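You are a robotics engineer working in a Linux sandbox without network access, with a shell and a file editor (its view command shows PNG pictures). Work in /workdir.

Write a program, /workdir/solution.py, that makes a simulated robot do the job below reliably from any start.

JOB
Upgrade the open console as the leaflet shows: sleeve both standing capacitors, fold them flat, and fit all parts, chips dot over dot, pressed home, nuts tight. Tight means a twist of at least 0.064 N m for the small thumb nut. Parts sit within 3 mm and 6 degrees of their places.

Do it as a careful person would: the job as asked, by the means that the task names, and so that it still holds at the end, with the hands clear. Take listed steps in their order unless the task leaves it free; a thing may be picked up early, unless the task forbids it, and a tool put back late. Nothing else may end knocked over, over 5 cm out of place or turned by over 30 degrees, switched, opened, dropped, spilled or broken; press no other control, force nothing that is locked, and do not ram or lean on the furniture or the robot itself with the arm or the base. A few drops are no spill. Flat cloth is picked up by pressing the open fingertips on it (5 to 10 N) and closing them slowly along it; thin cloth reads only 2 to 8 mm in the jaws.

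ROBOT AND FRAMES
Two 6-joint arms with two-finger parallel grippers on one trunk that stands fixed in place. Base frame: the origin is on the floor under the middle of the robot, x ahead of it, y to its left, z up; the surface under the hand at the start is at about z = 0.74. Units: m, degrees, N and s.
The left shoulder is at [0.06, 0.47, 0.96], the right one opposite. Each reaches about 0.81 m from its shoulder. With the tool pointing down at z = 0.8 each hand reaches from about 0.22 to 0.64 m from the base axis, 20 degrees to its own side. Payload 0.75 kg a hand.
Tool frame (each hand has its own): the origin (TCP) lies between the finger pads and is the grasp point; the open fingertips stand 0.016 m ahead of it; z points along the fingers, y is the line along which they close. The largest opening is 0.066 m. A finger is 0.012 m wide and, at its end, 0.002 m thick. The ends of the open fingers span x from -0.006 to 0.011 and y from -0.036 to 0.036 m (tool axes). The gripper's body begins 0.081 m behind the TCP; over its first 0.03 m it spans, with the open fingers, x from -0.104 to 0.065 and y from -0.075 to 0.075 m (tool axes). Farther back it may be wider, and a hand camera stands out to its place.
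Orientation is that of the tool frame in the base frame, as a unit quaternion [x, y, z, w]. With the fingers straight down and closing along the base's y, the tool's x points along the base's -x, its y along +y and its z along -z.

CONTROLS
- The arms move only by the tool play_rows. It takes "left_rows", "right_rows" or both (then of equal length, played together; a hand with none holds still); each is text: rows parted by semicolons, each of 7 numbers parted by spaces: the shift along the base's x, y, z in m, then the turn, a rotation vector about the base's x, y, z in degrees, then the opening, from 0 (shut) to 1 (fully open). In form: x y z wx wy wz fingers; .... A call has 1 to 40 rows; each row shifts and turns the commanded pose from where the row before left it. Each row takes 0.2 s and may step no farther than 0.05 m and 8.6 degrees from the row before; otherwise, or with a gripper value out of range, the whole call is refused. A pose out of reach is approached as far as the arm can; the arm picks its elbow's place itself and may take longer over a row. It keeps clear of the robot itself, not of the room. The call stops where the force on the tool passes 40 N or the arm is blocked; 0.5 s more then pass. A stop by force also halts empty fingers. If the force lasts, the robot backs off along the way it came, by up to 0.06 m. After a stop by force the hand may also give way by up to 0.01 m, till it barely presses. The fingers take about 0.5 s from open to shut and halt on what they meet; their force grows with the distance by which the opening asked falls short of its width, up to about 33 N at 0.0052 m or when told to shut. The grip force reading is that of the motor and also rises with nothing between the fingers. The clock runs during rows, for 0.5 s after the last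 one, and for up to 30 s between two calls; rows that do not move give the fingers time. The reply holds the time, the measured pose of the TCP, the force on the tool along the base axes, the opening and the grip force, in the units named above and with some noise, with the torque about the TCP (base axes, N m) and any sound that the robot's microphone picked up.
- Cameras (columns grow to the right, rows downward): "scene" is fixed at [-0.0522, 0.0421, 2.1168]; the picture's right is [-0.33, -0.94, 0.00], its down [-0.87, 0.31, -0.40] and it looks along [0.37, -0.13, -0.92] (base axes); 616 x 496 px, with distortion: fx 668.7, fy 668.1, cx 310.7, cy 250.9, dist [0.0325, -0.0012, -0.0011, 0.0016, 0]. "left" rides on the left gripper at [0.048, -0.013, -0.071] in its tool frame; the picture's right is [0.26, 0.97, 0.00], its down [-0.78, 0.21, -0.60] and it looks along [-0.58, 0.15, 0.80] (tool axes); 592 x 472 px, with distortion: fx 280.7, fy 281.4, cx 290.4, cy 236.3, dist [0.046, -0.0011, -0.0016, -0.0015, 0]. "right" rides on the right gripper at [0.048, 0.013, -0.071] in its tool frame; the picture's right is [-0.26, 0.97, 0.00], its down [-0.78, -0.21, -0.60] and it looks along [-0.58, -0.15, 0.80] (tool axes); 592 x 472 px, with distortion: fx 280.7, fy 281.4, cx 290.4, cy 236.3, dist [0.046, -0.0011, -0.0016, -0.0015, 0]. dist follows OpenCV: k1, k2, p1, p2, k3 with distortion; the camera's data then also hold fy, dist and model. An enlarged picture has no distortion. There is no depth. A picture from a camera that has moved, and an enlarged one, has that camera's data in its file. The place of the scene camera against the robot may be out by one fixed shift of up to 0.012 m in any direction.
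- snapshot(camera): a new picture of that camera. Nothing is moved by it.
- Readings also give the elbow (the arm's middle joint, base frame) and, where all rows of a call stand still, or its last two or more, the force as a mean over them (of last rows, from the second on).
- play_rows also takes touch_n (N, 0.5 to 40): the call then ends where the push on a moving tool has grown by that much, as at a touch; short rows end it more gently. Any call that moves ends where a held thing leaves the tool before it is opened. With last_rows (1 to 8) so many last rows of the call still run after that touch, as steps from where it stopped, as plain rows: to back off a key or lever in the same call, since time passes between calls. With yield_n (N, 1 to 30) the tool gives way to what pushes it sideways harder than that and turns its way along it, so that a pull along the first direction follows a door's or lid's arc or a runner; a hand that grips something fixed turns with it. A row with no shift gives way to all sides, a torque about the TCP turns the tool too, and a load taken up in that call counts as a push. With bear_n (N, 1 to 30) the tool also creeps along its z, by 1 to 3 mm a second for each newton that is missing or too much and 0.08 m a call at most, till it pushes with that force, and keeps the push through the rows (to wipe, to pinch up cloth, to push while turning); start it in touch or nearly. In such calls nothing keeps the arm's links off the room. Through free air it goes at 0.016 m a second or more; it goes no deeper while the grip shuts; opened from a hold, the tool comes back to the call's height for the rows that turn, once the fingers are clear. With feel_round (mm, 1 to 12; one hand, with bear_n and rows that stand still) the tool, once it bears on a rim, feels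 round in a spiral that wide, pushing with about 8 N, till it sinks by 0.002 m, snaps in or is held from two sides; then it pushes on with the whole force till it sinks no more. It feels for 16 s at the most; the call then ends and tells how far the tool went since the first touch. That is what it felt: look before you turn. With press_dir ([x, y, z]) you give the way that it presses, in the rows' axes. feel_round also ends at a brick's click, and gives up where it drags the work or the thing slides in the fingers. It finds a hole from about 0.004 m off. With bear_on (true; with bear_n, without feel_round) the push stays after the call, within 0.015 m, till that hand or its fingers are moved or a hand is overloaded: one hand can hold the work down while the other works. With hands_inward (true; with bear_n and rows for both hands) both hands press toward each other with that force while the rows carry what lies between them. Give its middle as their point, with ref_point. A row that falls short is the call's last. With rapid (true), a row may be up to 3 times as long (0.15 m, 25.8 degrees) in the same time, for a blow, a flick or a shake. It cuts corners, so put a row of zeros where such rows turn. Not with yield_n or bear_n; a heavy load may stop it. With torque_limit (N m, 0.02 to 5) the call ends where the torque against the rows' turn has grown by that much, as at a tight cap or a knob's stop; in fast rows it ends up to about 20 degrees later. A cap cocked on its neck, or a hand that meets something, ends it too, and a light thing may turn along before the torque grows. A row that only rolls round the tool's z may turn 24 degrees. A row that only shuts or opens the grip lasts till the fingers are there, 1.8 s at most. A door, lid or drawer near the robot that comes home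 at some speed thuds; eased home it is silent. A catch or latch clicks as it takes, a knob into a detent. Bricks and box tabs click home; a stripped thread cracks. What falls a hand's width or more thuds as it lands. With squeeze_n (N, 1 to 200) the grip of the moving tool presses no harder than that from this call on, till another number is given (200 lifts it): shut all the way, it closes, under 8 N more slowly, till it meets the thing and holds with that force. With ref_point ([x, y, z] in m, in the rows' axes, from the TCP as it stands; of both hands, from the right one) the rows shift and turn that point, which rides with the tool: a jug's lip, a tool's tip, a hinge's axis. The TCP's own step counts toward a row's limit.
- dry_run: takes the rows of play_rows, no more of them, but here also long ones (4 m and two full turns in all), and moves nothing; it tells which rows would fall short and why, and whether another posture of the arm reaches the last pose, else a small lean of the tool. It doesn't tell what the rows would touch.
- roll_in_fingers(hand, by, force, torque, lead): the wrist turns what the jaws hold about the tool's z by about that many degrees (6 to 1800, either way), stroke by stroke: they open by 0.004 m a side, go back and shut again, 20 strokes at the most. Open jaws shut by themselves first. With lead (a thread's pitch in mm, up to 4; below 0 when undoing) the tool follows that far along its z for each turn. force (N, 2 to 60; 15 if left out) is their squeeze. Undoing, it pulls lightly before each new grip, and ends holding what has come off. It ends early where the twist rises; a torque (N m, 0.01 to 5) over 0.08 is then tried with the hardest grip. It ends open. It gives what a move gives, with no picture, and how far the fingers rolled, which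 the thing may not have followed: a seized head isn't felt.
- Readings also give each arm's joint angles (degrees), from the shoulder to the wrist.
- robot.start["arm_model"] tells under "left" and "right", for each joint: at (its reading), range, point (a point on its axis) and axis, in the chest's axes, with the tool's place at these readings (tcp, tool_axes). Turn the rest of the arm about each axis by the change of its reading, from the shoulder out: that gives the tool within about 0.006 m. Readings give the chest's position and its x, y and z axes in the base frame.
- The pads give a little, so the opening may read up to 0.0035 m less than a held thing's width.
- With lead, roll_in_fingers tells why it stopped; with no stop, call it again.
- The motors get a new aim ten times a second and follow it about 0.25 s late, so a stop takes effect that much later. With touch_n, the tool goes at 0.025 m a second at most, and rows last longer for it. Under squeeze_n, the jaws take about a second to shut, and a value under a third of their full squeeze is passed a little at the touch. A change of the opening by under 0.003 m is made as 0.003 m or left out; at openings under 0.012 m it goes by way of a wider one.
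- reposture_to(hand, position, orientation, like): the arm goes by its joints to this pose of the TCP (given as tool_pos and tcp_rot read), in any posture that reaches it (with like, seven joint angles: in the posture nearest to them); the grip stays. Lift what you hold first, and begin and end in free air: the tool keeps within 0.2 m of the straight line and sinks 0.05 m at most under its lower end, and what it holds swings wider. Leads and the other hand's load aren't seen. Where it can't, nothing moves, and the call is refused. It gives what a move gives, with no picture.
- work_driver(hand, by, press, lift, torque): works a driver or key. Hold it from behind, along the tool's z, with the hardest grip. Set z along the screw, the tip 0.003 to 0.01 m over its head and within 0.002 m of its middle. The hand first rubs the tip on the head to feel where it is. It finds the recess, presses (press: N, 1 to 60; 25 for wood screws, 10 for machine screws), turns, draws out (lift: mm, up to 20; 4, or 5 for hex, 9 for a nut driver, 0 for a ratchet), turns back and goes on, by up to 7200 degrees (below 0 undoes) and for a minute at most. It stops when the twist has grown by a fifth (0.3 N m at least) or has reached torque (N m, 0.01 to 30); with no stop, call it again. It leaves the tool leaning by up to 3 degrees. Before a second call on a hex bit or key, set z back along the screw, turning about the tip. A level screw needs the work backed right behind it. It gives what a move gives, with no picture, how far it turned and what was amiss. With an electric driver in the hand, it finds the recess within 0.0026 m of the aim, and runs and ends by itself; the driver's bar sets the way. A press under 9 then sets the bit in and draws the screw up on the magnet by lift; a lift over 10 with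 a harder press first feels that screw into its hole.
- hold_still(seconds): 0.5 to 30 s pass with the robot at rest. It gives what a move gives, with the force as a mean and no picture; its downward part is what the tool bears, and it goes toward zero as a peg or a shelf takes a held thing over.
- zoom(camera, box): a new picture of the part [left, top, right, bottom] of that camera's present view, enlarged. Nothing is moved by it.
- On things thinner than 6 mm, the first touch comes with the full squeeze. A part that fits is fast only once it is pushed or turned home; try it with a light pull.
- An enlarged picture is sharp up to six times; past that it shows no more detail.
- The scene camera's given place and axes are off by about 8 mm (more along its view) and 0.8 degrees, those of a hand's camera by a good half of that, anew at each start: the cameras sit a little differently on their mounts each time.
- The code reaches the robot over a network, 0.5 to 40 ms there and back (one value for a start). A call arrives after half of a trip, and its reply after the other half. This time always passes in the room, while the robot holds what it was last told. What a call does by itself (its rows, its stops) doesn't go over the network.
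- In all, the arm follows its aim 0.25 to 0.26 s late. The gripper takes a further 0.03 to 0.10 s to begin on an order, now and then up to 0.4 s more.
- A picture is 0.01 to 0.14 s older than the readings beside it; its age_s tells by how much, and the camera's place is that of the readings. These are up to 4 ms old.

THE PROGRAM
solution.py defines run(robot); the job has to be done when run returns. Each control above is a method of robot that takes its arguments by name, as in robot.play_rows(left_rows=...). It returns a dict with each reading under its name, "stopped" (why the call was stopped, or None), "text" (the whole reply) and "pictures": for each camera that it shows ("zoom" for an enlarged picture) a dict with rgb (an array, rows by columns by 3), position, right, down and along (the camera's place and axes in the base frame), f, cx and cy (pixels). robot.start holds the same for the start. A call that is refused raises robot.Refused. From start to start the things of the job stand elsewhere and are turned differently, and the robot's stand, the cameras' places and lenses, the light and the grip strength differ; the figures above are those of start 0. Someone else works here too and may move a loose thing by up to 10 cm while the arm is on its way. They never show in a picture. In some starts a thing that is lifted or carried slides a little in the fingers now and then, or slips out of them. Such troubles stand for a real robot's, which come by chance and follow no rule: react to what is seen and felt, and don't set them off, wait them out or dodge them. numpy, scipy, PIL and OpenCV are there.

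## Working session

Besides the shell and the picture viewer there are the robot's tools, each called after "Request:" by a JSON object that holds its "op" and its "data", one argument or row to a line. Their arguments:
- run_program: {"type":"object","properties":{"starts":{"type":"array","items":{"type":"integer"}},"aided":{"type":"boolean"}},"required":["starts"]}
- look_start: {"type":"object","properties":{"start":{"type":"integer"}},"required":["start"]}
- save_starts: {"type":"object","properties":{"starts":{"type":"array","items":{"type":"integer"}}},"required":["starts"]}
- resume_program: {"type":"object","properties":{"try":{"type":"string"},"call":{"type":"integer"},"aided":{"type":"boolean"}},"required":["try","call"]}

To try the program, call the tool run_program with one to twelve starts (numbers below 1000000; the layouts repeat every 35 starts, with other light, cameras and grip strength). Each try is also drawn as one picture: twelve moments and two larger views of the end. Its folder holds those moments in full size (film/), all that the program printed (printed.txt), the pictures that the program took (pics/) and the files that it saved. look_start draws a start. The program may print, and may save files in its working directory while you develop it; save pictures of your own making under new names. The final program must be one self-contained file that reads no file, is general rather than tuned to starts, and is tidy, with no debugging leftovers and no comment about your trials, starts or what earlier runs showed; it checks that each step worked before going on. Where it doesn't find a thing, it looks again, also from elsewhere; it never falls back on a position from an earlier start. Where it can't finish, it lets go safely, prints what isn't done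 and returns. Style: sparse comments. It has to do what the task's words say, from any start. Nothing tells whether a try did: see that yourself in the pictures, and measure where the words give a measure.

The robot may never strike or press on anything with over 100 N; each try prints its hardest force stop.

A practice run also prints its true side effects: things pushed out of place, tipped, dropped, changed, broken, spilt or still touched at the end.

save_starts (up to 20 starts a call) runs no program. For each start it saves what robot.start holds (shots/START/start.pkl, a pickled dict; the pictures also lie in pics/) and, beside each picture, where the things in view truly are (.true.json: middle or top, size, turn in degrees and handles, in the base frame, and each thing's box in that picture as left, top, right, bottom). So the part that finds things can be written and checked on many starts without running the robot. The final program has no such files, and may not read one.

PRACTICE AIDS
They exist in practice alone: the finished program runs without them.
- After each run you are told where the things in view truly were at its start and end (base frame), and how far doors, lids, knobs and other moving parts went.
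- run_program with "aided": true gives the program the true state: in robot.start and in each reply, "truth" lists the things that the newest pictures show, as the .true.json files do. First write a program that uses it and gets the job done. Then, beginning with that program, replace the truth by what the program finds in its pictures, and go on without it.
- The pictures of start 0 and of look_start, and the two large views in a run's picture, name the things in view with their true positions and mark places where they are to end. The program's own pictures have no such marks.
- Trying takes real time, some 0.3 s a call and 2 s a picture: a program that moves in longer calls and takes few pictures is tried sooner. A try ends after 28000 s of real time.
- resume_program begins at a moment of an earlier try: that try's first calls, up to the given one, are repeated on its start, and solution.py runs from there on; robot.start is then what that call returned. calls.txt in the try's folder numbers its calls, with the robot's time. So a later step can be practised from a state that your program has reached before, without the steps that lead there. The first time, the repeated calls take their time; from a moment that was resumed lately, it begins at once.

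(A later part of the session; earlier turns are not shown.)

```bash
cd /workdir; sed -n 278,348p src/b_shape.py; cat src/c_hand.py src/e_room.py src/f_bench.py
```

```text
        P, along, out, tone, weight, size, owner = shape.edges(
            inv(local)[:3, 3], lambda P: view.free(view.pixel(apply(local, P))))
        c, u, n = project_edges(view, local, P, along, out)
        use = size * view.f / c[:, 2] > (2.5 * stride if stride > finest else 1.0)
        for other, place in screens:
            use &= ~other.hides(apply(inv(place), view.camera[:3, 3]), apply(inv(place) @ M, P), 0.5)
        if use.sum() < 8:
            return Fit(M)
        P, tone, weight, c, u, n, owner = (v[use] for v in (P, tone, weight, c, u, n, owner))
        offset, strength = find_steps(view, u, n, tone, stride)
        pull = np.c_[n, -np.sum(n * c[:, :2], 1) / c[:, 2]] * view.f / c[:, 2:] @ local[:3, :3]
        J = np.c_[pull, np.cross(P, pull)]
        off_anchor, x = untwist(inv(anchor) @ M), np.zeros(6)
        for sigma in np.array([3.5, 2.5, 1.7, 1.2, 0.9]) * stride:
            w = strength * np.exp(-0.5 * ((offset - (J @ x)[:, None]) / sigma) ** 2)
            total = w.sum(1) + 1e-9
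            trust = weight * total / (total + 0.15) / (3 * stride) ** 2
            info = J.T * trust @ J
            x = np.linalg.solve(info + prior, J.T @ (trust * np.sum(w * offset, 1) / total) - prior @ off_anchor)
        M = M @ twist(x)
        support = np.max(strength * np.exp(-0.5 * ((offset - (J @ x)[:, None]) / (1.2 * stride)) ** 2), 1)
        result = Fit(M, weight @ support / weight.sum(), weight.sum(), info)
    return result


class Matcher:
    """Slides outlines over a coarse map of a picture's steps in colour."""

    WAYS = 16

    def __init__(self, view, stride, pad=60):
        self.view, self.stride = view, max(stride, 1.0)
        h, w = view.blocked.shape
        grid = np.stack(np.meshgrid(np.arange(w / self.stride), np.arange(h / self.stride)), -1) * self.stride
        image = sample(view.soft(0.6 * self.stride), grid)
        mean = cv2.blur(image, (3, 3))
        scale = 0.7 * mean + 0.3 * mean.mean(2, keepdims=True) + 14
        gx, gy = (cv2.Sobel(image, cv2.CV_32F, *d, ksize=3, scale=0.25) / scale for d in ((1, 0), (0, 1)))
        xx, xy, yy = np.mean(gx * gx, 2), np.mean(gx * gy, 2), np.mean(gy * gy, 2)
        free, total, (dx, dy) = view.free(grid), xx + yy + 1e-9, (gx.sum(2), gy.sum(2))
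        self.pad, (h, w) = pad, free.shape
        self.maps = np.full((3, self.WAYS, h + 2 * pad, w + 2 * pad), 51, np.uint8)
        inner = self.maps[..., pad:pad + h, pad:pad + w]
        for k in range(self.WAYS // 2):
            c, s = float(np.cos(2 * np.pi * k / self.WAYS)), float(np.sin(2 * np.pi * k / self.WAYS))
            square = c * c * xx + 2 * c * s * xy + s * s * yy
            step = np.where(free, square / (square + 0.1 ** 2) * np.square(square / total), 0.25)
            weak, falls = np.where(free, 0.2 * step, step), c * dx + s * dy < 0
            for tone, seen in enumerate((np.where(falls, weak, step), step, np.where(falls, step, weak))):
                inner[tone, k] = inner[2 - tone, k + self.WAYS // 2] = np.uint8(255 * seen + 0.5)

    def way(self, n):
        return np.round(np.arctan2(n[..., 1], n[..., 0]) / (2 * np.pi) * self.WAYS).astype(int) % self.WAYS

    def support(self, u, n, tone):
        at = np.clip(np.round(u / self.stride).astype(int) + self.pad, 0, np.array(self.maps.shape[:1:-1]) - 1)
        return self.maps[tone + 1, self.way(n), at[..., 1], at[..., 0]] / 255

    def match(self, shape, M, radius, level=True):
        """The best place for the shape within radius of M, and its score; level keeps its height."""
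        view = self.view
        local = inv(view.camera) @ M
        P, along, out, tone, weight, size, _ = shape.edges(inv(local)[:3, 3])
        c, u, n = project_edges(view, local, P, along, out)
        middle = apply(M, (shape.lo + shape.hi) / 2)
        depth = max(apply(inv(view.camera), middle)[2], 10)
        use = size * view.f / depth > 1.5 * self.stride
        r = int(np.clip(radius * view.f / depth / self.stride, 1, self.pad // 2 - 1))
        if use.sum() < 6:
            return 0.0, M
        h, w = self.maps.shape[2:]
from b_shape import *


# ---------------------------------------------------------------- the fingers as their own camera sees them
# Points of the finger on the tool's +y side, with y counted from half the opening.

TIP = 16.0
BLADE = np.array([[8.3, 0, 16], [-1.5, 0, 15.8], [8.3, 1.8, 16], [-1.5, 1.8, 15.8], [18.3, 23.8, -34], [18.3, 5, -34],
                  [-30.1, 7.9, -63], [-30.1, 30, -63]])
KNUCKLE = np.array([[18, 4.5, -34], [18, 24, -34], [23.5, 5.5, -40], [23.5, 30, -40], [28.5, 6.5, -48],
                    [28.5, 36, -48], [30.5, 7, -56], [30.5, 40, -56], [28.5, 8, -71], [28.5, 40, -71],
                    [-30.1, 7.9, -63], [-30.1, 40, -63]])


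def both_fingers(points, gap):
    return [(points + [0, gap / 2, 0]) * [1, side, 1] for side in (-1, 1)]


class FingerOutline:
    def __init__(self, gap):
        lines = ((BLADE[1], np.array([-16.7, 4.16, -26]), -EX, 50), (BLADE[0], BLADE[1], EZ, 10),
                 (BLADE[2], BLADE[4], unit(EX + EY + EZ), 50))
        rows = np.concatenate([np.c_[a + np.linspace(0.05, 0.9, n)[:, None] * (b - a),
                                     np.tile(np.r_[unit(b - a), out], (n, 1))] for a, b, out, n in lines])
        rows[:, 1] += gap / 2
        self.rows = np.r_[rows, rows * np.tile([1, -1, 1], 3)]

    def edges(self, eye, keep=None):
        rows = self.rows if keep is None else self.rows[keep(self.rows[:, :3])]
        ones = np.ones(len(rows))
        return rows[:, :3], rows[:, 3:6], rows[:, 6:], -ones, ones, 30 * ones, np.arange(len(rows))


def block_fingers(view, mount, gap):
    for points in both_fingers(BLADE, gap) + both_fingers(KNUCKLE, gap):
        c = apply(inv(mount), points)
        c[:, 2] = np.maximum(c[:, 2], 4)
        cv2.fillConvexPoly(view.blocked, cv2.convexHull(view.pixel(c).astype(np.int32)), 1)
    view.blocked = cv2.dilate(view.blocked, np.ones((3, 3), np.uint8), iterations=int(2 + view.f / 350))
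from d_arm import *


# ---------------------------------------------------------------- room for the hand

def finger_points(levels, step):
    rings = []
    for z in levels:
        d = TIP - z
        lo, hi = (-2 - 0.364 * d, 0.09 * d, z), (8.8 + 0.2 * d + 0.5 * max(d - 50, 0), min(2 + 0.44 * d, 32), z)
        P = lattice(lo, hi, step)
        rings.append(P[np.any((P <= lo)[:, :2] | (P >= hi)[:, :2], 1)])
    return np.concatenate(rings)


FINGER_END = finger_points((16, 13, 9, 5, 0, -5, -10, -16), 3.2)
FINGER_ROOT = finger_points((-24, -34, -44, -56, -70), 11)
HAND_BODY = np.concatenate([lattice((-38, -75, -111), (38, 75, -79), 16), lattice((-106, -24, -140), (-45, 24, -93), 16),
                            lattice((38, -28, -95), (62, 28, -66), 16), lattice((-42, -42, -240), (42, 42, -130), 45)])


# Heights that mark where the hand may never be, and where it may pass but not stop.
WALL, BERTH = 2000, 1900
PARKED = {'left': (270, 375, 1010), 'right': (280, -450, 1010)}


class NoWay(Trouble):
    """The arm has no free way to a pose."""


class Terrain:
    """Heights over the table, on a grid of one millimetre."""

    ORIGIN, SIZE = np.array([100, -760]), (850, 1460)

    def __init__(self, level):
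        self.fine = np.full(self.SIZE, level, np.float32) if np.isscalar(level) else level.copy()
        self._wide = None

    def raise_to(self, points, height):
        hull = cv2.convexHull(np.round((points[:, :2] - self.ORIGIN)[:, ::-1]).astype(np.int32))
        (x0, y0), (x1, y1) = np.maximum(hull.min((0, 1)), 0), np.maximum(hull.max((0, 1)) + 1, 0)
        patch = self.fine[y0:y1, x0:x1]
        if patch.size:
            np.maximum(patch, cv2.fillConvexPoly(np.zeros_like(patch), hull - [x0, y0], float(height)), out=patch)
        self._wide = None

    def add(self, pieces, M):
        for p in pieces:
            if not p.flat:
                P = apply(M, p.points)
                self.raise_to(P, P[:, 2].max())

    def height(self, P, wide=False):
        if wide and self._wide is None:
            self._wide = cv2.dilate(self.fine, np.ones((17, 17), np.uint8))
        i = np.clip((P[..., 0] - self.ORIGIN[0] + 0.5).astype(int), 0, self.SIZE[0] - 1)
        j = np.clip((P[..., 1] - self.ORIGIN[1] + 0.5).astype(int), 0, self.SIZE[1] - 1)
        return (self._wide if wide else self.fine)[i, j]

    def over(self, tools, points, wide):
        """How high above the terrain the lowest of the points stands, for each tool pose."""
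        lowest, points = np.zeros(len(tools)), np.c_[points, np.ones(len(points))].astype(np.float32)
        for k in range(0, len(tools), 200):
            P = points @ np.swapaxes(tools[k:k + 200, :3], 1, 2).astype(np.float32)
            lowest[k:k + 200] = np.min(P[..., 2] - self.height(P, wide), 1)
        return lowest

    def body_room(self, tools, gap):
        return self.over(tools, np.concatenate([HAND_BODY] + both_fingers(FINGER_ROOT, gap)), True)

    def tip_room(self, tools, gap, wide=False):
        return self.over(tools, np.concatenate(both_fingers(FINGER_END[::3 if wide else 1], gap)), wide)

    def room(self, tools, gap, load=None):
        room = np.minimum(self.body_room(tools, gap), self.tip_room(tools, gap, True))
        return room if load is None else np.minimum(room, self.over(tools, load, True))


def poses(R, p):
    M = np.zeros((len(R), 4, 4))
    M[:, :3, :3], M[:, :3, 3], M[:, 3, 3] = R, p, 1
    return M


def hand_turns(leans, headings=12, rolls=18):
    """Orientations of a hand that points down, or leans by one of the given angles."""
    out = [rot([np.cos(a), np.sin(a), 0], lean * DEG) @ spin(2, np.arange(rolls) * 2 * np.pi / rolls) @ rot(EY, np.pi)
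           for lean in leans for a in np.arange(headings if lean else 1) * 2 * np.pi / headings]
    return np.concatenate(out)


def effort(q, since):
    return np.max(np.abs(q - since) * [1.5, 1.5, 1, 1, 1, 1], -1)


def parking(arm):
    return arm.solve(pose(rot(EY, np.pi), PARKED[arm.side]))


def joint_line(a, b, step):
    return np.linspace(a, b, int(np.max(np.abs(b - a)) / (step * DEG)) + 2)[1:]


def route(start, end, room, terrain):
    """The legs of a way by the joints that lifts and draws in no more than need be, and how much room it lacks."""
    up, home = np.array([0, -1, 0, 0, 1, 0]), np.array([0, -8, 100, 0, 85, 0]) * DEG
    ends, short = room([start, end], terrain), effort(end, start) < 12 * DEG
    needs = min(ends[0] - 2, 10), min(ends.min() - 2, 12) if short else 24, min(ends[1] - 2, 10)
    lands = terrain, terrain if short else Terrain(np.maximum(terrain.fine, FLOOR + 16)), terrain
    best = np.inf, None
    for draw_in, lift in itertools.product((0, 0.3, 0.7), np.array([0, 2.5, 5, 8, 12, 17, 24]) * DEG):
        a, b = (np.clip(x + lift * up, np.minimum(LOWEST, x), np.maximum(HIGHEST, x)) for x in (start, end))
        c, d = (x + draw_in * (home - x) * [0, 1, 1, 0, 1, 0] for x in (a, b))
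        stops = start, a, c, d, b, end
        legs = [(x, y, k) for x, y, k in zip(stops, stops[1:], (0, 1, 1, 1, 2)) if np.any(x != y)]
        lack = sum(np.clip(needs[k] - room(joint_line(x, y, 2), lands[k]), 0, 40).sum() for x, y, k in legs)
        if lack < best[0]:
            best = lack, [(x, y) for x, y, _ in legs]
        if lack == 0:
            break
    return best


def travel(arm, q, terrain, load=None):
    """Moves by the joints to q, over everything in between."""
    def room(qs, land):
        return land.room(np.array([arm.tool_at(x) for x in qs]), max(arm.gap, arm.opening), load)

    def rows(a, b):
        tools = [arm.chain.tool(x) for x in [a, *joint_line(a, b, 3)]]
        steps = np.array([apart(A, B) for A, B in zip(tools, tools[1:])]) / [46, 8 * DEG]
        return [*np.linspace(a, b, int(steps.max() * len(steps)) + 2)[1:], b]

    if not arm.reaches(q, -3.5 * DEG):
        raise Trouble('out of reach')
    terrain = Terrain(np.where(terrain.fine == BERTH, TABLE, terrain.fine))
    if arm.adrift and -10 < room([arm.q], terrain)[0] <= 22:
        arm.rise(34)
    if arm.adrift and room([arm.q], terrain)[0] > 22:
        arm.repose(arm.q)
    lack, legs = route(arm.goal, q, room, terrain)
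    if lack > 30:
        out, back = route(arm.goal, parking(arm), room, terrain), route(parking(arm), q, room, terrain)
        spy.log('tight travel', lack, out[0], back[0], room([arm.goal, q], terrain))  #dev
        if out[0] + back[0] + 30 < lack:
            lack, legs = out[0] + back[0], out[1] + back[1]
    if lack > 400 and room([arm.goal], terrain)[0] > -300:
        raise NoWay('no free way for the arm')
    arm.through([x for leg in legs for x in rows(*leg)] or [q])


def viewpoints(arm, point, distance, terrain):
    """Joint poses that show the point clear of the fingers, and the way that each looks."""
    R = hand_turns((0, 10, 20, 30, 42))
    ray = arm.mount[:3, :3] @ unit(np.array([0, -0.42, 1]))
    tools = poses(R, point - R @ (arm.mount[:3, 3] + distance * ray))
    q = arm.solve(tools)
    good = np.flatnonzero(arm.reaches(q, 2 * DEG) & (np.abs(q[:, 3]) < 70 * DEG))
    good = good[terrain.room(tools[good], JAWS) > 14] if len(good) else good
    return q[good], R[good] @ ray
from e_room import *


# ---------------------------------------------------------------- the bench

CONSOLE, TRAY = Shape(console_pieces(), 2.0), Shape(tray_pieces(), 4.0)
MAT_EDGE = Shape([MAT, *MAT_LINES, box(300, 720, (-5, 5), weight=0), box((150, 400), 600, (-5, 5), weight=0)], 3.0, 150)


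def level(M, z):
    """The same place and heading, level and at the given height."""
    return pose(rot(EZ, np.arctan2(M[1, 0], M[0, 0])), (M[0, 3], M[1, 3], z))


def green_outline(view):
    """The middle and heading of the largest green patch, and whether it has the board's size."""
    rgb = view.soft(1.5)
    green = (rgb[..., 1] > 1.12 * rgb[..., 0] + 6) & (rgb[..., 1] > 1.08 * rgb[..., 2] + 3) & (view.blocked == 0)
    green = cv2.morphologyEx(green.astype(np.uint8), cv2.MORPH_CLOSE, np.ones((7, 7), np.uint8))
    patches = cv2.findContours(cv2.morphologyEx(green, cv2.MORPH_OPEN, np.ones((5, 5), np.uint8)),
                               cv2.RETR_EXTERNAL, cv2.CHAIN_APPROX_NONE)[0]
    grounds = [view.on_level(c[:, 0], FLOOR + PCB)[:, :2].astype(np.float32) for c in patches]
    grounds = [g for g in grounds if norm(g.mean(0) - [470, -50]) < 300]
    if not grounds:
        return None
    middle, size, heading = cv2.minAreaRect(max(grounds, key=cv2.contourArea))
    return pose(rot(EZ, (heading + 90 * (size[0] < size[1])) * DEG), (*middle, FLOOR))


class Part:
    """A part and where it lies; once it is fitted, seat is its pose on the console."""

    def __init__(self, kind, M, worth=0.0, area=1.0):
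        self.kind, self.pose, self.worth, self.area = kind, M, worth, area
        self.seat, self.dotted, self.fast, self.studied, self.presses, self.turned = None, False, False, 0, 0, 0.0

    @property
    def likeness(self):
        return self.worth / self.area

    @property
    def middle(self):
        return apply(self.pose, self.kind.middle)

    @property
    def top(self):
        return apply(self.pose, self.kind.outer)[:, 2].max()


class Bench:
    """What is known of the bench, and how the arms are measured against it."""

    def __init__(self, robot):
        self.robot = robot
        self.arms = [Arm(robot, side) for side in ('right', 'left')]
        self.console = self.tray = self.mat = None
        self.fitted, self.loose, self.clutter, self.folded, self.surveyed = [], [], [], [False, False], False
        self.random = np.random.default_rng(0)
        self._board = None, None

    def set_console(self, M, near=None):
        """Takes the console as level; a point on it that is given stays where M has it."""
        self.console = level(M, FLOOR)
        if near is not None:
            self.console = shift(apply(M, near) - apply(self.console, near)) @ self.console
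        for part in self.fitted:
            part.pose = self.console @ part.seat

    def capacitor(self, k):
        return pivot(k, 90 * self.folded[k])

    def board(self):
        """The console with all that is fitted, as one shape."""
        state = [p.seat.tobytes() for p in self.fitted] + self.folded
        if state != self._board[0]:
            pieces = CONSOLE.pieces + [CAPACITOR.placed(self.capacitor(k), 0.3) for k in (0, 1)]
            for part in self.fitted:
                pieces += [p.placed(part.seat, 0.3) for p in part.kind.shape.pieces if p.weight >= 0.5]
            self._board = state, Shape(pieces, 2.0)
        return self._board[1]

    def terrain(self, without=(), bare=False):
        land = Terrain(TABLE)
        x, y = (455, -50) if self.mat is None else self.mat[:2, 3]
        unsure = 50 * (self.mat is None)
        land.raise_to(corners((0, -190, 0), (175, 190, 0)), BERTH)
        for lo, hi in (((0, -135), (140, 135)), ((0, -800), (950, y - 535)), ((x - 75 - unsure, y + 555 - unsure), (950, 800))):
            land.raise_to(corners((*lo, 0), (*hi, 0)), WALL)
        for rise in range(0, 330, 10):
            land.raise_to(corners((x + 162 - unsure + 0.25 * rise, y - 350, 0), (950, y + 240, 0)), TABLE + rise + 10)
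        land.raise_to(corners((x + 175, y + 370, 0), (950, 800, 0)), TABLE + 50)
        if not self.surveyed:
            land.raise_to(corners((190, -800, 0), (950, 800, 0)), FLOOR + 35)
            land.raise_to(corners((x - 150, y - 210, 0), (950, y + 190, 0)), FLOOR + 62)
            return land
        land.add([box(300, 720, (-5, 0))] + TRAY.pieces, self.tray)
        land.add([box(262, 172, (0, PCB + (0 if bare else 2.6)))] + CONSOLE.pieces, self.console)
        for k in (0, 1):
            land.add([CAPACITOR, LEAD], self.console @ self.capacitor(k))
        for part in self.fitted + ([] if bare else self.loose + self.clutter):
            if part not in without:
                land.add(part.kind.hull, part.pose)
        return land

    def park(self, arm):
        travel(arm, parking(arm), self.terrain())

    def vantages(self, arm, point, distance):
        for farther in (0, 40, 90, -60):
            q, rays = viewpoints(arm, point, distance + farther, self.terrain())
            if len(q):
                return q, rays
        raise Trouble('no place to look from')

    def find_console(self, arm):
        """Finds the console with no knowledge of where it stands."""
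        aim = np.array([470, -50, FLOOR + PCB])
        for attempt in range(6):
            q, rays = self.vantages(arm, aim, 380)
            cost = angle(rays, -EZ) + 0.3 * np.abs(q[:, 5] - q[:, 0]) + self.random.uniform(0, 0.2 * attempt, len(q))
            travel(arm, q[np.argmin(cost)], self.terrain())
            view = arm.look()
            M = green_outline(view)
            if M is not None:
                fits = [fit_edges(CONSOLE, view, M @ pose(rot(EZ, turn)), reach, stiffness(30, 8))
                        for turn in (0, np.pi) for reach in (12, 24)]
                fit = max(fits, key=lambda f: f.score)
                spy.log('find', [f.score for f in fits], fit.seen); spy.show(view, 'find', (CONSOLE, fit.pose))  #dev
                if fit.score > 0.45:
                    return view, fit
                aim = apply(M, [0, 0, PCB])
        raise Trouble('the console was not found')

    def take_sighting(self, arm, view, fit):
        tool = inv(fit.pose) @ view.camera @ inv(arm.mount)
        doubt = 0.3 * np.linalg.inv(carried(fit.info, tool)) + np.linalg.inv(stiffness(0.35, 0.12))
        arm.learn(self.console @ tool, np.linalg.inv(doubt))

    def calibrate(self, arm):
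        """Learns the arm's errors from pictures of the console, taken in unlike postures."""
        view, fit = self.find_console(arm)
        if arm is self.arms[0]:
            self.console = level(fit.pose, FLOOR)
        arm.sightings = []
        self.take_sighting(arm, view, fit)
        for attempt in range(14):
            misses = attempt + 1 - len(arm.sightings)
            point = self.console[:3, 3] + [-20, 50 if arm.side == 'left' else -50, PCB]
            q, rays = self.vantages(arm, point, (230, 190, 160)[min(attempt, 2)])
            seen = np.array([s[0] for s in arm.sightings])
            novelty = np.min(norm((q[:, None] - seen) * [3, 1.5, 1, 1, 2, 0.5]), 1)
            cost = 0.25 * effort(q, arm.goal) - novelty + 3 * np.maximum(angle(rays, -EZ) - 40 * DEG, 0)
            travel(arm, q[np.argmin(cost + self.random.uniform(0, 0.2 + 0.3 * misses, len(q)))], self.terrain())
            view = arm.look((60, 0, 532, 376))
            wide = len(arm.sightings) < 4
            fit = track(CONSOLE, view, self.console, 45 if wide else 15, stiffness(20, 6), (-4, 0, 4) if wide else (0,))
            fit = fit_edges(CONSOLE, view, fit.pose, 8, stiffness(20, 6))
            spy.log('cal', fit.score, fit.seen, untwist(inv(self.console) @ fit.pose) / [1, 1, 1, DEG, DEG, DEG])  #dev
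            if fit.score > 0.47 and fit.seen > 300:
                self.take_sighting(arm, view, fit)
            if len(arm.sightings) >= 7:
                break
        if len(arm.sightings) < 4:
            raise Trouble('the console could not be measured')
        spy.log('calibrated', arm.side, arm.offsets / DEG, untwist(arm.base), untwist(self.console))  #dev

    def square_up(self):
        """Shifts and turns all that is known so that the measured shoulders lie where the robot has them."""
        true = np.array([arm.chain.shoulder for arm in self.arms])
        seen = np.array([apply(arm.base, arm.chain.shoulder) for arm in self.arms])
        back = shift(true.mean(0) * [1, 1, 0]) @ pose(swing((seen[1] - seen[0]) * [1, 1, 0], true[1] - true[0]))
        back = back @ shift(-seen.mean(0) * [1, 1, 0])
        self.console = back @ self.console
        for arm in self.arms:
            arm.base, arm.sightings = back @ arm.base, [(q, back @ tool, info) for q, tool, info in arm.sightings]
        spy.log('square', norm(seen[1] - seen[0]), untwist(self.console))  #dev

    def prepare(self):
        for arm in self.arms:
            arm.repose(parking(arm))
        for arm in self.arms:
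            for turn in (0, 25, -25, 50):
                if turn:
                    travel(arm, parking(arm) + [0, 0, 0, 0, 0, turn * DEG], self.terrain())
                if arm.find_mount():
                    break
        for arm in self.arms:
            retry(self.calibrate, arm)
            retry(self.park, arm)
        self.square_up()
```

```bash
cd /workdir; cat src/g_paint.py
```

```text
from f_bench import *


# ---------------------------------------------------------------- telling the parts from the bench

# Colours are red over green, blue over green and brightness, all as logarithms.
PAINTS = {
    'black': [((-0.07, 0.1), (-0.1, 0.09), (0, 4.72)), ((-0.4, 0.15), (-0.2, 0.3), (0, 4.1))],
    'hole': [((-0.1, 0.4), (-0.9, 0.1), (0, 4.8))],
    'white': [((-0.1, 0.1), (-0.1, 0.14), (5.25, 9))], 'grey': [((-0.06, 0.07), (-0.08, 0.08), (4.85, 9))],
    'gold': [((0.02, 0.45), (-2, -0.33), (3.6, 9)), ((-0.05, 0.2), (-0.4, -0.12), (5.45, 9))],
    'orange': [((0.25, 0.9), (-1.2, -0.15), (4.6, 9))], 'purple': [((0.05, 0.7), (0.2, 1.1), (4.2, 9))],
    'green': [((-2, -0.25), (-0.45, -0.04), (4.2, 9))], 'yellow': [((-0.03, 0.3), (-2, -0.3), (4.8, 9))],
    'red': [((0.6, 2), (-0.3, 0.2), (4.2, 9))], 'print': [((-0.07, 0.1), (-0.1, 0.09), (0, 9))], 'any': [],
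    'dot': [((-0.1, 0.15), (-0.2, 0.14), (5.15, 9))]}
# For each ground: its colour, how much darker a shadow makes it, and how well it tells the light.
GROUNDS = {'blue': ((-0.29, 0.19, 5.15), 0.55, 1), 'beige': ((0.05, -0.14, 5.3), 0.3, 0.5), 'slate': ((0, 0.02, 4.62), 0.1, 0.1),
           'pink': ((0.33, 0.1, 5.3), 0.5, 0.02), 'rim': ((0, 0.02, 4.5), 2, 0.001), 'green': ((-0.95, -0.26, 4.7), 0.5, 0.03)}
STAT = []  #dev
EDGE_BONUS, PIN_BONUS = 4, 1.2
OUTLINE, MOTLEY = len(PAINTS) + 1, len(GROUNDS) + 1


def paint_map(shape, view, M):
    """The paints that the view shows of a shape, numbered from one, and the pixel where that map starts."""
    eye, u = apply(inv(M), view.camera[:3, 3]), view.project(apply(M, corners(shape.lo, shape.hi)))
    size = np.array(view.blocked.shape[::-1])
    corner = np.clip(u.min(0), 0, size - 1).astype(int)
    canvas = np.zeros((np.clip(u.max(0) + 2, corner + 1, size).astype(int) - corner)[::-1], np.uint8)
    pieces = [p for p in shape.pieces if p.paint and (not p.flat or (eye - p.middle)[p.axis] * p.facing > 0)]
    for p in sorted(pieces, key=lambda p: 1 if p.flat else -norm(p.middle - eye)):
        view.fill(canvas, M, p.points, list(PAINTS).index(p.paint) + 1, corner)
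    return canvas, corner


@functools.cache
def stencils(kind, lie, grain):
    """For each heading, where the main paints and the outline of a lying part are, seen from above."""
    size = 2 * int(kind.radius / grain) + 3
    above = View({'rgb': np.zeros((size, size, 3)), 'f': 1e4 / grain, 'cx': size // 2, 'cy': size // 2},
                 pose(rot(EX, np.pi), 1e4 * EZ))
    out = []
    for turn in np.arange(0, 360 if kind is JACK else 180, 180 if kind.round and abs(kind.lies[lie][2, 2]) > 0.9 else 12) * DEG:
        canvas = np.zeros((size, size), np.uint8)
        seen, (x, y) = paint_map(kind.sketch, above, pose(rot(EZ, turn)) @ kind.lies[lie])
        canvas[y:y + len(seen), x:x + seen.shape[1]] = seen
        masks = {k: np.float32(canvas == k) for k in range(1, OUTLINE) if np.sum(canvas == k) > 0.025 * np.count_nonzero(canvas)}
        if 1 in masks:
            masks[OUTLINE] = np.float32(canvas > 0) - cv2.erode(np.float32(canvas > 0), cv2.getStructuringElement(cv2.MORPH_CROSS, (3, 3)))
        out.append((turn, masks))
    return out


def settle(kind, M, terrain, lean=True):
    """Poses in which a part may come to rest near M: as it is, on what lies under its middle, or leaning."""
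    poses = []
    for _ in range(2):
        middle = apply(M, kind.hull[0].middle)
        d = apply(M, kind.skin) - middle
        ground = np.minimum(terrain.height(middle + d * (1 - 1.5 / np.maximum(norm(d[:, :2]), 1.5))[:, None]), FLOOR + 45)
        if not poses:
            poses = [shift(0, 0, np.median(ground) - middle[2] - d[:, 2].min()) @ M]
            if np.ptp(ground) == 0 or not lean:
                return poses
        z, a, b = linprog([1, 0, 0], -np.c_[np.ones(len(d)), d[:, :2]], d[:, 2] - ground,
                          bounds=[(None, None), (-0.26, 0.26), (-0.26, 0.26)]).x
        M = shift(*middle[:2], z) @ pose(rot([b, -a, 0])) @ shift(-middle) @ M
    far, turn = apart(M, poses[0])
    return poses + [M] * bool(far > 1.5 or turn > 4 * DEG)


def odds(kind, M):
    """Less than one for a way of lying that is rare for the kind."""
    if kind in (SLEEVE, JACK, NUT) or M[2, 2] > 0.7:
        return 1.0
    return 1.0 if kind in (*CHIPS, SPACER) and M[2, 2] < -0.7 else 0.6


def about_middle(kind, M, mm, degrees):
    """A prior on a part's pose from doubts along the world's axes, about its middle."""
    return carried(stiffness(mm, degrees), inv(shift(apply(M, kind.middle))) @ M)


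class Sight:
    """A picture, and how much more each pixel looks like each paint than like the bare bench."""

    def __init__(self, bench, view, point, thorough=True):
        self.view, self.rim_ways = view, bench.tray[:3, :2]
        self.scale = view.f / max(apply(inv(view.camera), point)[2], 50)
        self.small = small = view.shrunk(min(2.2 / self.scale, 0.7))
        self.grain = view.f / small.f / self.scale
        ground = np.zeros(small.blocked.shape, np.uint8)
        tray, mat = (fit_edges(shape, view, M, 4 * self.scale, stiffness((3, 3, 0.1), (0.02, 0.02, 0.1)), finest=1.5).pose
                     for shape, M in ((TRAY, bench.tray), (MAT_EDGE, bench.mat)))
        layers = [(p, mat, p.paint) for p in (TABLE_TOP, MAT, *MAT_LINES, LEAFLET)]
        layers += [(p, tray, p.paint) for p in (TRAY_FLOOR, TRAY_LABEL, *TRAY.pieces)]
        motley, board = 'motley' if thorough else None, CONSOLE.pieces[2:]
        low = [p for p in board if p.hi[2] < 25 and (p.flat or p.paint)]
        layers += [(p, bench.console, name) for p, name in zip(CONSOLE.pieces, (None, 'green'))]
        layers += [(p, bench.console, motley) for p in low if p.paint != 'gold'] + [(p, bench.console, None) for p in board if p not in low]
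        layers += [(CAPACITOR, bench.console @ bench.capacitor(k), None) for k in (0, 1)]
        layers += [(p, part.pose, motley if part.kind is CARD else None) for part in bench.fitted for p in part.kind.hull]
        for p, M, name in layers:
            small.fill(ground, M, p.points, [None, *GROUNDS, 'motley'].index(name))
        ground[small.blocked > 0] = 0
        self.plain = np.float32((ground > 0) & (ground != MOTLEY))
        red, green, blue = cv2.split(small.rgb.astype(np.float32) + 15)
        colour = np.log([red / green, blue / green, (red + green + blue) / 3])
        strange, dim, light, weight = np.ones(ground.shape, np.float32), np.zeros(ground.shape, np.float32), 0 * colour, 1e-9
        near = np.ones((2 * int(1.7 / self.grain) + 1,) * 2, np.uint8)
        for k, (nominal, shade, trust) in enumerate(GROUNDS.values()):
            here = ground == k + 1
            if np.count_nonzero(here) < 30:
                continue
            pixels = colour[:, here][:, ::5]
            pixels = pixels[:, norm(pixels[:2].T - nominal[:2]) < 0.2 + 0.3 * abs(nominal[0])]
            usual = (np.median(pixels, 1) if pixels.shape[1] > 5 else np.float32(nominal))[:, None, None]
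            a, b, c = off = colour - usual
            plain = here & (a * a + b * b < 0.03) & (np.abs(c) < 0.25 + shade)
            plain &= np.abs(c - self._closed(c, plain) + 0.05) < 0.1 + 0.15 * shade
            share = self._spread(plain) + 0.01
            local = np.array([self._spread(v * plain) for v in off]) / share
            a, b, c = off - local
            dim += here * (1 if k == 2 else np.clip((4.95 - usual[2] - local[2]) / 0.5, 0, 0.8) * (k < 2))
            far = (a * a + b * b) / (0.1 + 0.25 * abs(nominal[0])) ** 2 + np.maximum(np.maximum(c - 0.08, -c - shade), 0) ** 2 / 0.02
            np.minimum(strange, 1 - np.exp(-far), out=strange, where=cv2.dilate(np.uint8(here), near) > 0)
            light += trust * share * (local + (usual - np.float32(nominal)[:, None, None]))
            weight += trust * share
        colour -= light / weight
        np.minimum(strange, 0.8, out=strange, where=ground == MOTLEY)
        self.open = cv2.erode(np.uint8(ground > 0), near[:3, :3], borderValue=0).astype(np.float32)
        self.evidence = np.zeros((OUTLINE + 1,) + ground.shape, np.float32)
        clear = self.open * (ground != MOTLEY) * (cv2.morphologyEx(ground, cv2.MORPH_GRADIENT, np.pad(near, 1, 'edge')) == 0)
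        self.matchers = Matcher(small, 1, 0), Matcher(small, 3, 0)
        self.rewards = np.array([clear * (6 + 3 * dim), 7 * clear]), np.array([clear * (3 + 0.5 * dim), 1.4 * clear])
        self.evidence[OUTLINE] = clear * dim * (self.matchers[0].maps[1].max(0) / 64 - 1)
        self.gains = np.zeros_like(self.evidence)
        for k, looks in enumerate(PAINTS.values()):
            far = [sum(np.square((c - c.clip(*within)) / soft) for c, within, soft in zip(colour, look, (0.09, 0.09, 0.2)))
                   for look in looks]
            like = np.exp(-np.min(far, 0, initial=20)) if looks else 0.8 - 0.3 * strange
            self.evidence[k + 1] = (strange * (1.25 * like - 0.25) + (1 - strange) * (0.88 * like - 1)) * self.open
            self.gains[k + 1] = self.evidence[k + 1] * (1 - 0.4 * dim) - self.open * (0.25 - 0.2 * dim)
        self.gains[1 + list(PAINTS).index('dot')] *= 4

    def _closed(self, image, valid):
        """The image with dark patches of a part's size filled in."""
        window = np.ones((int(10 / self.grain) | 1,) * 2, np.uint8)
        small = cv2.morphologyEx(np.where(valid, cv2.blur(image, (3, 3)), -9)[::4, ::4], cv2.MORPH_OPEN, window[:3, :3])
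        small = cv2.dilate(small, window)
        return cv2.resize(cv2.erode(np.where(small > -9, small, 9), window), image.shape[::-1], interpolation=cv2.INTER_NEAREST)

    def _spread(self, image):
        small = cv2.resize(np.float32(image), None, fx=1 / 8, fy=1 / 8, interpolation=cv2.INTER_AREA)
        return cv2.resize(cv2.GaussianBlur(small, (0, 0), 2 / self.grain), image.shape[::-1])

    def weigh(self, kind, M, reach=0):
        """How much of the picture a part explains, in square millimetres, at the best place within reach of M."""
        view, (h, w), middle = self.small, self.open.shape, apply(M, kind.middle)
        seen, corner = paint_map(kind.sketch, view, M)
        local = inv(view.camera) @ M
        P, along, out, tone, weight, _, _ = kind.sketch.edges(inv(local)[:3, 3])
        _, u, n = project_edges(view, local, P, along, out)
        ticks = np.unique(np.round(np.linspace(-reach, reach, min(2 * reach + 1, 9)) / self.grain)).astype(np.int32)

        def at(x, y):
            x, y = np.clip(np.int32(x) + ticks[:, None], 0, w - 1), np.clip(np.int32(y) + ticks[:, None], 0, h - 1)
            return (x + w * y[:, None]).reshape(len(ticks) ** 2, -1)

        rows, columns = np.nonzero(seen)
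        skip = 1 + len(rows) // 500 * (reach > 0)
        rows, columns = rows[::skip], columns[::skip]
        cells, area = at(columns + corner[0], rows + corner[1]), skip * (apply(inv(view.camera), middle)[2] / view.f) ** 2
        worth = area * self.gains.take(cells + h * w * np.int32(seen[rows, columns])).sum(1)
        inner = sample(np.pad(seen, 1), (u + n * 2 / self.grain - corner + 1)[None])[0] > 0
        marks = at(*np.round(u).T)
        matcher = self.matchers[reach > 3]
        y, x = (v // int(matcher.stride) for v in np.divmod(marks, w))
        support = matcher.maps[tone + 1, matcher.way(n), y, x] / 255
        reward, toll = (v.take(marks + h * w * np.int32(inner)) for v in self.rewards)
        worth += (support * reward - toll) @ weight * kind.sketch.step
        k = np.argmax(worth)
        step = ticks[[k % len(ticks), k // len(ticks)]]
        worth = min(worth[k], worth[k] * odds(kind, M))
        return Part(kind, shift(view.on_level(view.project(middle) + step, middle[2]) - middle) @ M, worth,
                    area * self.open.take(cells[k]).sum() + 20)

    def judge(self, kind, fit):
        """Weighs an exact fit, also by its edges and by its dot or hole."""
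        part = self.weigh(kind, fit.pose)
        mark = mark_shows(self.view, kind, fit.pose)
        part.worth = (part.worth + EDGE_BONUS * odds(kind, fit.pose) * max(fit.score - 0.5, 0) * fit.seen) * (0.6 if mark is False else 1)
        part.dotted = bool(mark)
        part.score = fit.score  #dev
        if kind in CHIPS and abs(fit.pose[2, 1]) > 0.7:
            pins = pins_seen(self.view, kind, fit.pose)
            part.worth = part.worth + PIN_BONUS * part.area * (pins - 0.5) if pins > 0.3 else 0.0
            return part
        size = kind.shape.hi - kind.shape.lo
        length = fit.pose[:3, np.argmax(size)]
        if not mark and np.abs(length @ self.rim_ways).max() > 0.985:
            # The shadow of the tray's rim goes on beyond the ends, but a part does not.
            part.worth -= max(0, *[self.weigh(kind, shift(side * size.max() * length) @ fit.pose, 1).worth for side in (-1, 1)])
        return part

    def polish(self, kind, M, tilt=3):
        return self.judge(kind, fit_edges(kind.shape, self.view, M, 2 * self.scale, about_middle(kind, M, (3, 3, 1), (tilt, tilt, 6))))

    def trace(self, part, terrain):
        """Weighed fits of a part that is expected near a known pose."""
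        kind, fits = part.kind, []
        for M in (part.pose, *settle(kind, part.pose, terrain)):
            M = track(kind.shape, self.view, M, 9, about_middle(kind, M, (3, 3, 1.5), (4, 4, 6)), range(-16, 17, 8), grain=0.5).pose
            fits += [self.polish(kind, N) for N in (M, settle(kind, M, terrain)[-1])]
        return [max(fits, key=lambda f: f.worth)]

    def guesses(self, kind, point, radius):
        """Rough poses of parts that may lie within the radius of a point."""
        grain = max(1.2, kind.radius / 14)
        n, margin = int(radius / grain), int(kind.radius / grain) + 1
        steps = np.arange(-n - margin, n + margin + 1) * grain
        grid = np.stack(np.meshgrid(point[0] + steps, point[1] - steps, [point[2] + 6]), -1)[:, :, 0]
        u, inner = self.small.project(grid), grid[margin:-margin, margin:-margin]
        maps = functools.cache(lambda k: sample(cv2.blur(self.evidence[k], (3, 3)), u) * np.float32(self.small.free(u, 0)))
        for lie, rest in enumerate(kind.lies):
            turns, masks = zip(*stencils(kind, lie, grain))
            area = sum(mask.sum() for k, mask in masks[0].items() if k != OUTLINE)
            if sum(np.sum(maps(k) > 0.3) for k in masks[0]) < 0.12 * area:
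                continue
            sums = np.array([sum(cv2.matchTemplate(maps(k), mask, cv2.TM_CCORR) for k, mask in m.items() if maps(k).any())
                             for m in masks])
            best = sums.max(0)
            for _ in range(5):
                i, j = np.unravel_index(np.argmax(best), best.shape)
                if best[i, j] < 0.08 * area:
                    break
                yield Part(kind, pose(rot(EZ, turns[np.argmax(sums[:, i, j])]), inner[i, j]) @ rest, best[i, j] * grain ** 2)
                cv2.circle(best, (int(j), int(i)), int(max(0.8 * kind.radius, 9) / grain), 0, -1)

    def combs(self, point, radius):
        """Middles and headings of rows of pins, which are all that a chip on its side shows."""
        steps = np.arange(-radius - 14, radius + 14, 0.6)
        grid = np.stack(np.meshgrid(point[0] + steps, point[1] + steps, [point[2] + 12]), -1)[:, :, 0]
        u, image = self.small.project(grid), lightness(self.view, grid, 0.2 * self.scale)
        waves = np.fft.fft2((image - cv2.GaussianBlur(image, (0, 0), 2)) * sample(self.plain, u) * self.small.free(u, 0))
        frequency = np.stack(np.meshgrid(*[np.float32(np.fft.fftfreq(len(steps), 0.6))] * 2))
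        turns, strength = np.arange(18) * 10 * DEG, []
        for turn in turns:
            along, across = np.tensordot(np.float32(rot(EZ, -turn)[:2, :2]), frequency, 1)
            strength.append(np.abs(np.fft.ifft2(waves * np.exp(-970 * (along - 1 / PITCH) ** 2 - 33 * across ** 2))))
        best = np.max(strength, 0)
        for _ in range(4):
            i, j = np.unravel_index(np.argmax(best), best.shape)
            if best[i, j] > 0.025:
                yield grid[i, j], turns[np.argmax([s[i, j] for s in strength])]
                cv2.circle(best, (int(j), int(i)), 46, 0, -1)

    def chips_on_side(self, kinds, place, heading, terrain):
        for kind, turn in itertools.product(kinds, (heading, heading + np.pi)):
            M = settle(kind, pose(rot(EZ, turn), place) @ kind.lies[1], terrain, False)[0]
            row = apply(M, [0, 7.7, 4.5])
            M = shift(self.view.on_level(self.view.project(place), row[2]) - row) @ M
            starts = [max((self.weigh(kind, turned(kind, M, a), 7) for a in (-5, 0, 5)), key=lambda f: f.worth).pose,
                      track(kind.shape, self.view, M, 7, about_middle(kind, M, (3, 3, 1), (3, 3, 6)), (-5, 0, 5), grain=0.5).pose]
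            yield max((self.polish(kind, M) for M in starts), key=lambda f: f.worth)

    def parts(self, kinds, point, radius, terrain, expected=None):
        """Weighed fits of parts within the radius of a point."""
        fits, eye = [], self.view.camera[:3, 3]
        for guess in strongest([g for kind in kinds for g in self.guesses(kind, point, radius)], 0.1, 36):
            kind = guess.kind
            for turn in (0, 180)[:2 if len(kind.likes) == 1 and kind is not JACK else 1]:
                M = settle(kind, turned(kind, guess.pose, turn), terrain, False)[0]
                middle, top = apply(M, kind.middle), apply(M, kind.outer)[:, 2].max()
                above = 0.5 * (middle[2] + top) - point[2] - 6
                fits.append(self.weigh(kind, shift((eye - middle) * [1, 1, 0] * above / (eye[2] - middle[2])) @ M, 7))
        better = []
        for fit in strongest([f for f in fits if f.likeness > -0.2], 0.0, 8):
            kind = fit.kind
            fit = max([self.weigh(kind, turned(kind, fit.pose, turn), 3) for turn in (-7, 0, 7)], key=lambda f: f.worth)
            if fit.likeness > -0.1:
                better += [self.weigh(kind, M, 2) for M in settle(kind, fit.pose, terrain)]
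        fits = [self.polish(fit.kind, fit.pose) for fit in strongest([f for f in better if f.likeness > 0.02], 0.0, 5)]
        fits += self.trace(expected, terrain) if expected else []
        chips = [kind for kind in kinds if kind in CHIPS]
        for place, heading in self.combs(point, radius) if chips else ():
            if not any(f.likeness > 0.7 and norm((apply(f.pose, f.kind.skin) - place)[:, :2]).min() < 6 for f in fits):
                fits += self.chips_on_side(chips, place, heading, terrain)
        return [f for f in fits if f.likeness > 0.1 and f.worth > 30 and in_view(self.view, f) > 0.5]


def in_view(view, part):
    return view.free(view.project(apply(part.pose, part.kind.skin))).mean()


def mark_shows(view, kind, M):
    """Whether a chip's dot, or the bore of a standing nut or spacer, is where M has it; None where the view can't tell."""
    eye = apply(inv(M), view.camera[:3, 3])
    marks = [p for p in kind.shape.pieces if p.paint in ('dot', 'hole') and angle(eye, p.facing * EZ) < (62 if p.tone > 0 else 45) * DEG]
    if not marks or kind not in (*CHIPS, NUT, SPACER):
        return None
    ring = spin(2, np.arange(12) * 30 * DEG) @ EX
    u = view.project(apply(M, marks[0].middle + np.array([(0.8 if kind in CHIPS else 1.4) * ring, 3.4 * ring])))
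    if not view.free(u[0]).all():
        return None
    inside, outside = sample(view.soft(0.7), u)[..., 2 if kind in CHIPS else 0] + 10
    STAT.append((kind.name, np.sort(inside)[2] / np.median(outside), np.sort(outside)[2] / np.median(outside), np.sort(inside)[2] / np.sort(outside)[1]))  #dev
    return bool(np.sort(inside)[2] > 1.2 * np.median(outside) if kind in CHIPS else np.sort(inside)[2] < 0.85 * np.sort(outside)[1])


def lightness(view, points, blur=0.7):
    return np.log(sample(view.soft(blur), view.project(points)).sum(2) + 45)


def pins_seen(view, kind, M):
    """How well the upper row of pins of a chip on its side shows where M has it, and no farther; 1 at best."""
    count = round((kind.outer[:, 0].max() - 0.8) * 2 / PITCH) + 4
    x = (np.arange(8 * count) + 0.5 - 4 * count) * PITCH / 8
    strips = np.stack(np.meshgrid(x, 7.7 * np.sign(M[2, 1]), [1.5, 2.5, 3.5, 5, 5.8, 8.7, 9.5, 10.5]), -1)[0]
    waves = (lightness(view, apply(M, strips)) * np.exp(2j * np.pi * x / PITCH)[:, None]).reshape(count, 8, -1).mean(1)
    tips, row, behind = (np.abs(waves[2:-2, k].mean()) for k in (slice(3), slice(5), slice(5, 8)))
    if row < 0.02 or behind > tips:
        return 0.0
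    shown = np.clip(1.5 * np.real(waves[:, :5].mean(1) / waves[2:-2, :5].mean()), 0, 1)
    return shown[2:-2].mean() - 0.2 * (shown[:2].sum() + shown[-2:].sum())


def turned(kind, M, degrees):
    middle = apply(M, kind.hull[0].middle)
    return shift(middle) @ pose(rot(EZ, degrees * DEG)) @ shift(-middle) @ M


def strongest(fits, share, most):
    """Leaves out the fits that have many better ones, or a far better one, in their place."""
    worth, radius = np.array([f.worth for f in fits]), np.array([f.kind.radius for f in fits])
    middles = np.array([f.middle[:2] for f in fits])
    rivals = [worth[(norm(middles - at) < 0.5 * radius) & (worth > f.worth)] for f, at in zip(fits, middles)]
    return [f for f, better in zip(fits, rivals) if len(better) < most and f.worth > share * better.max(initial=0) - 300 * (share == 0)]


def overlap(a, b):
    """The share of the smaller of two lying parts that the other covers, seen from above."""
    A, B = (cv2.convexHull(apply(p.pose, p.kind.outer)[:, :2].astype(np.float32)) for p in (a, b))
    return cv2.intersectConvexConvex(A, B)[0] / min(cv2.contourArea(A), cv2.contourArea(B))


def share_out(fits, wanted):
    """The fits that best make up the wanted kinds, with no two in one place."""
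    places = []
    for fit in sorted(fits, key=lambda f: -f.worth):
        place = next((p for p in places if overlap(p[0], fit) > 0.35), None)
        places.append([fit]) if place is None else place.append(fit)
    table = [[next((f for f in place if f.kind is kind), None) for kind in wanted] for place in places]
    worth = np.array([[f.worth if f else 0 for f in row] for row in table]).reshape(len(places), len(wanted))
    return [table[i][j] for i, j in zip(*linear_sum_assignment(-worth)) if table[i][j]]
```

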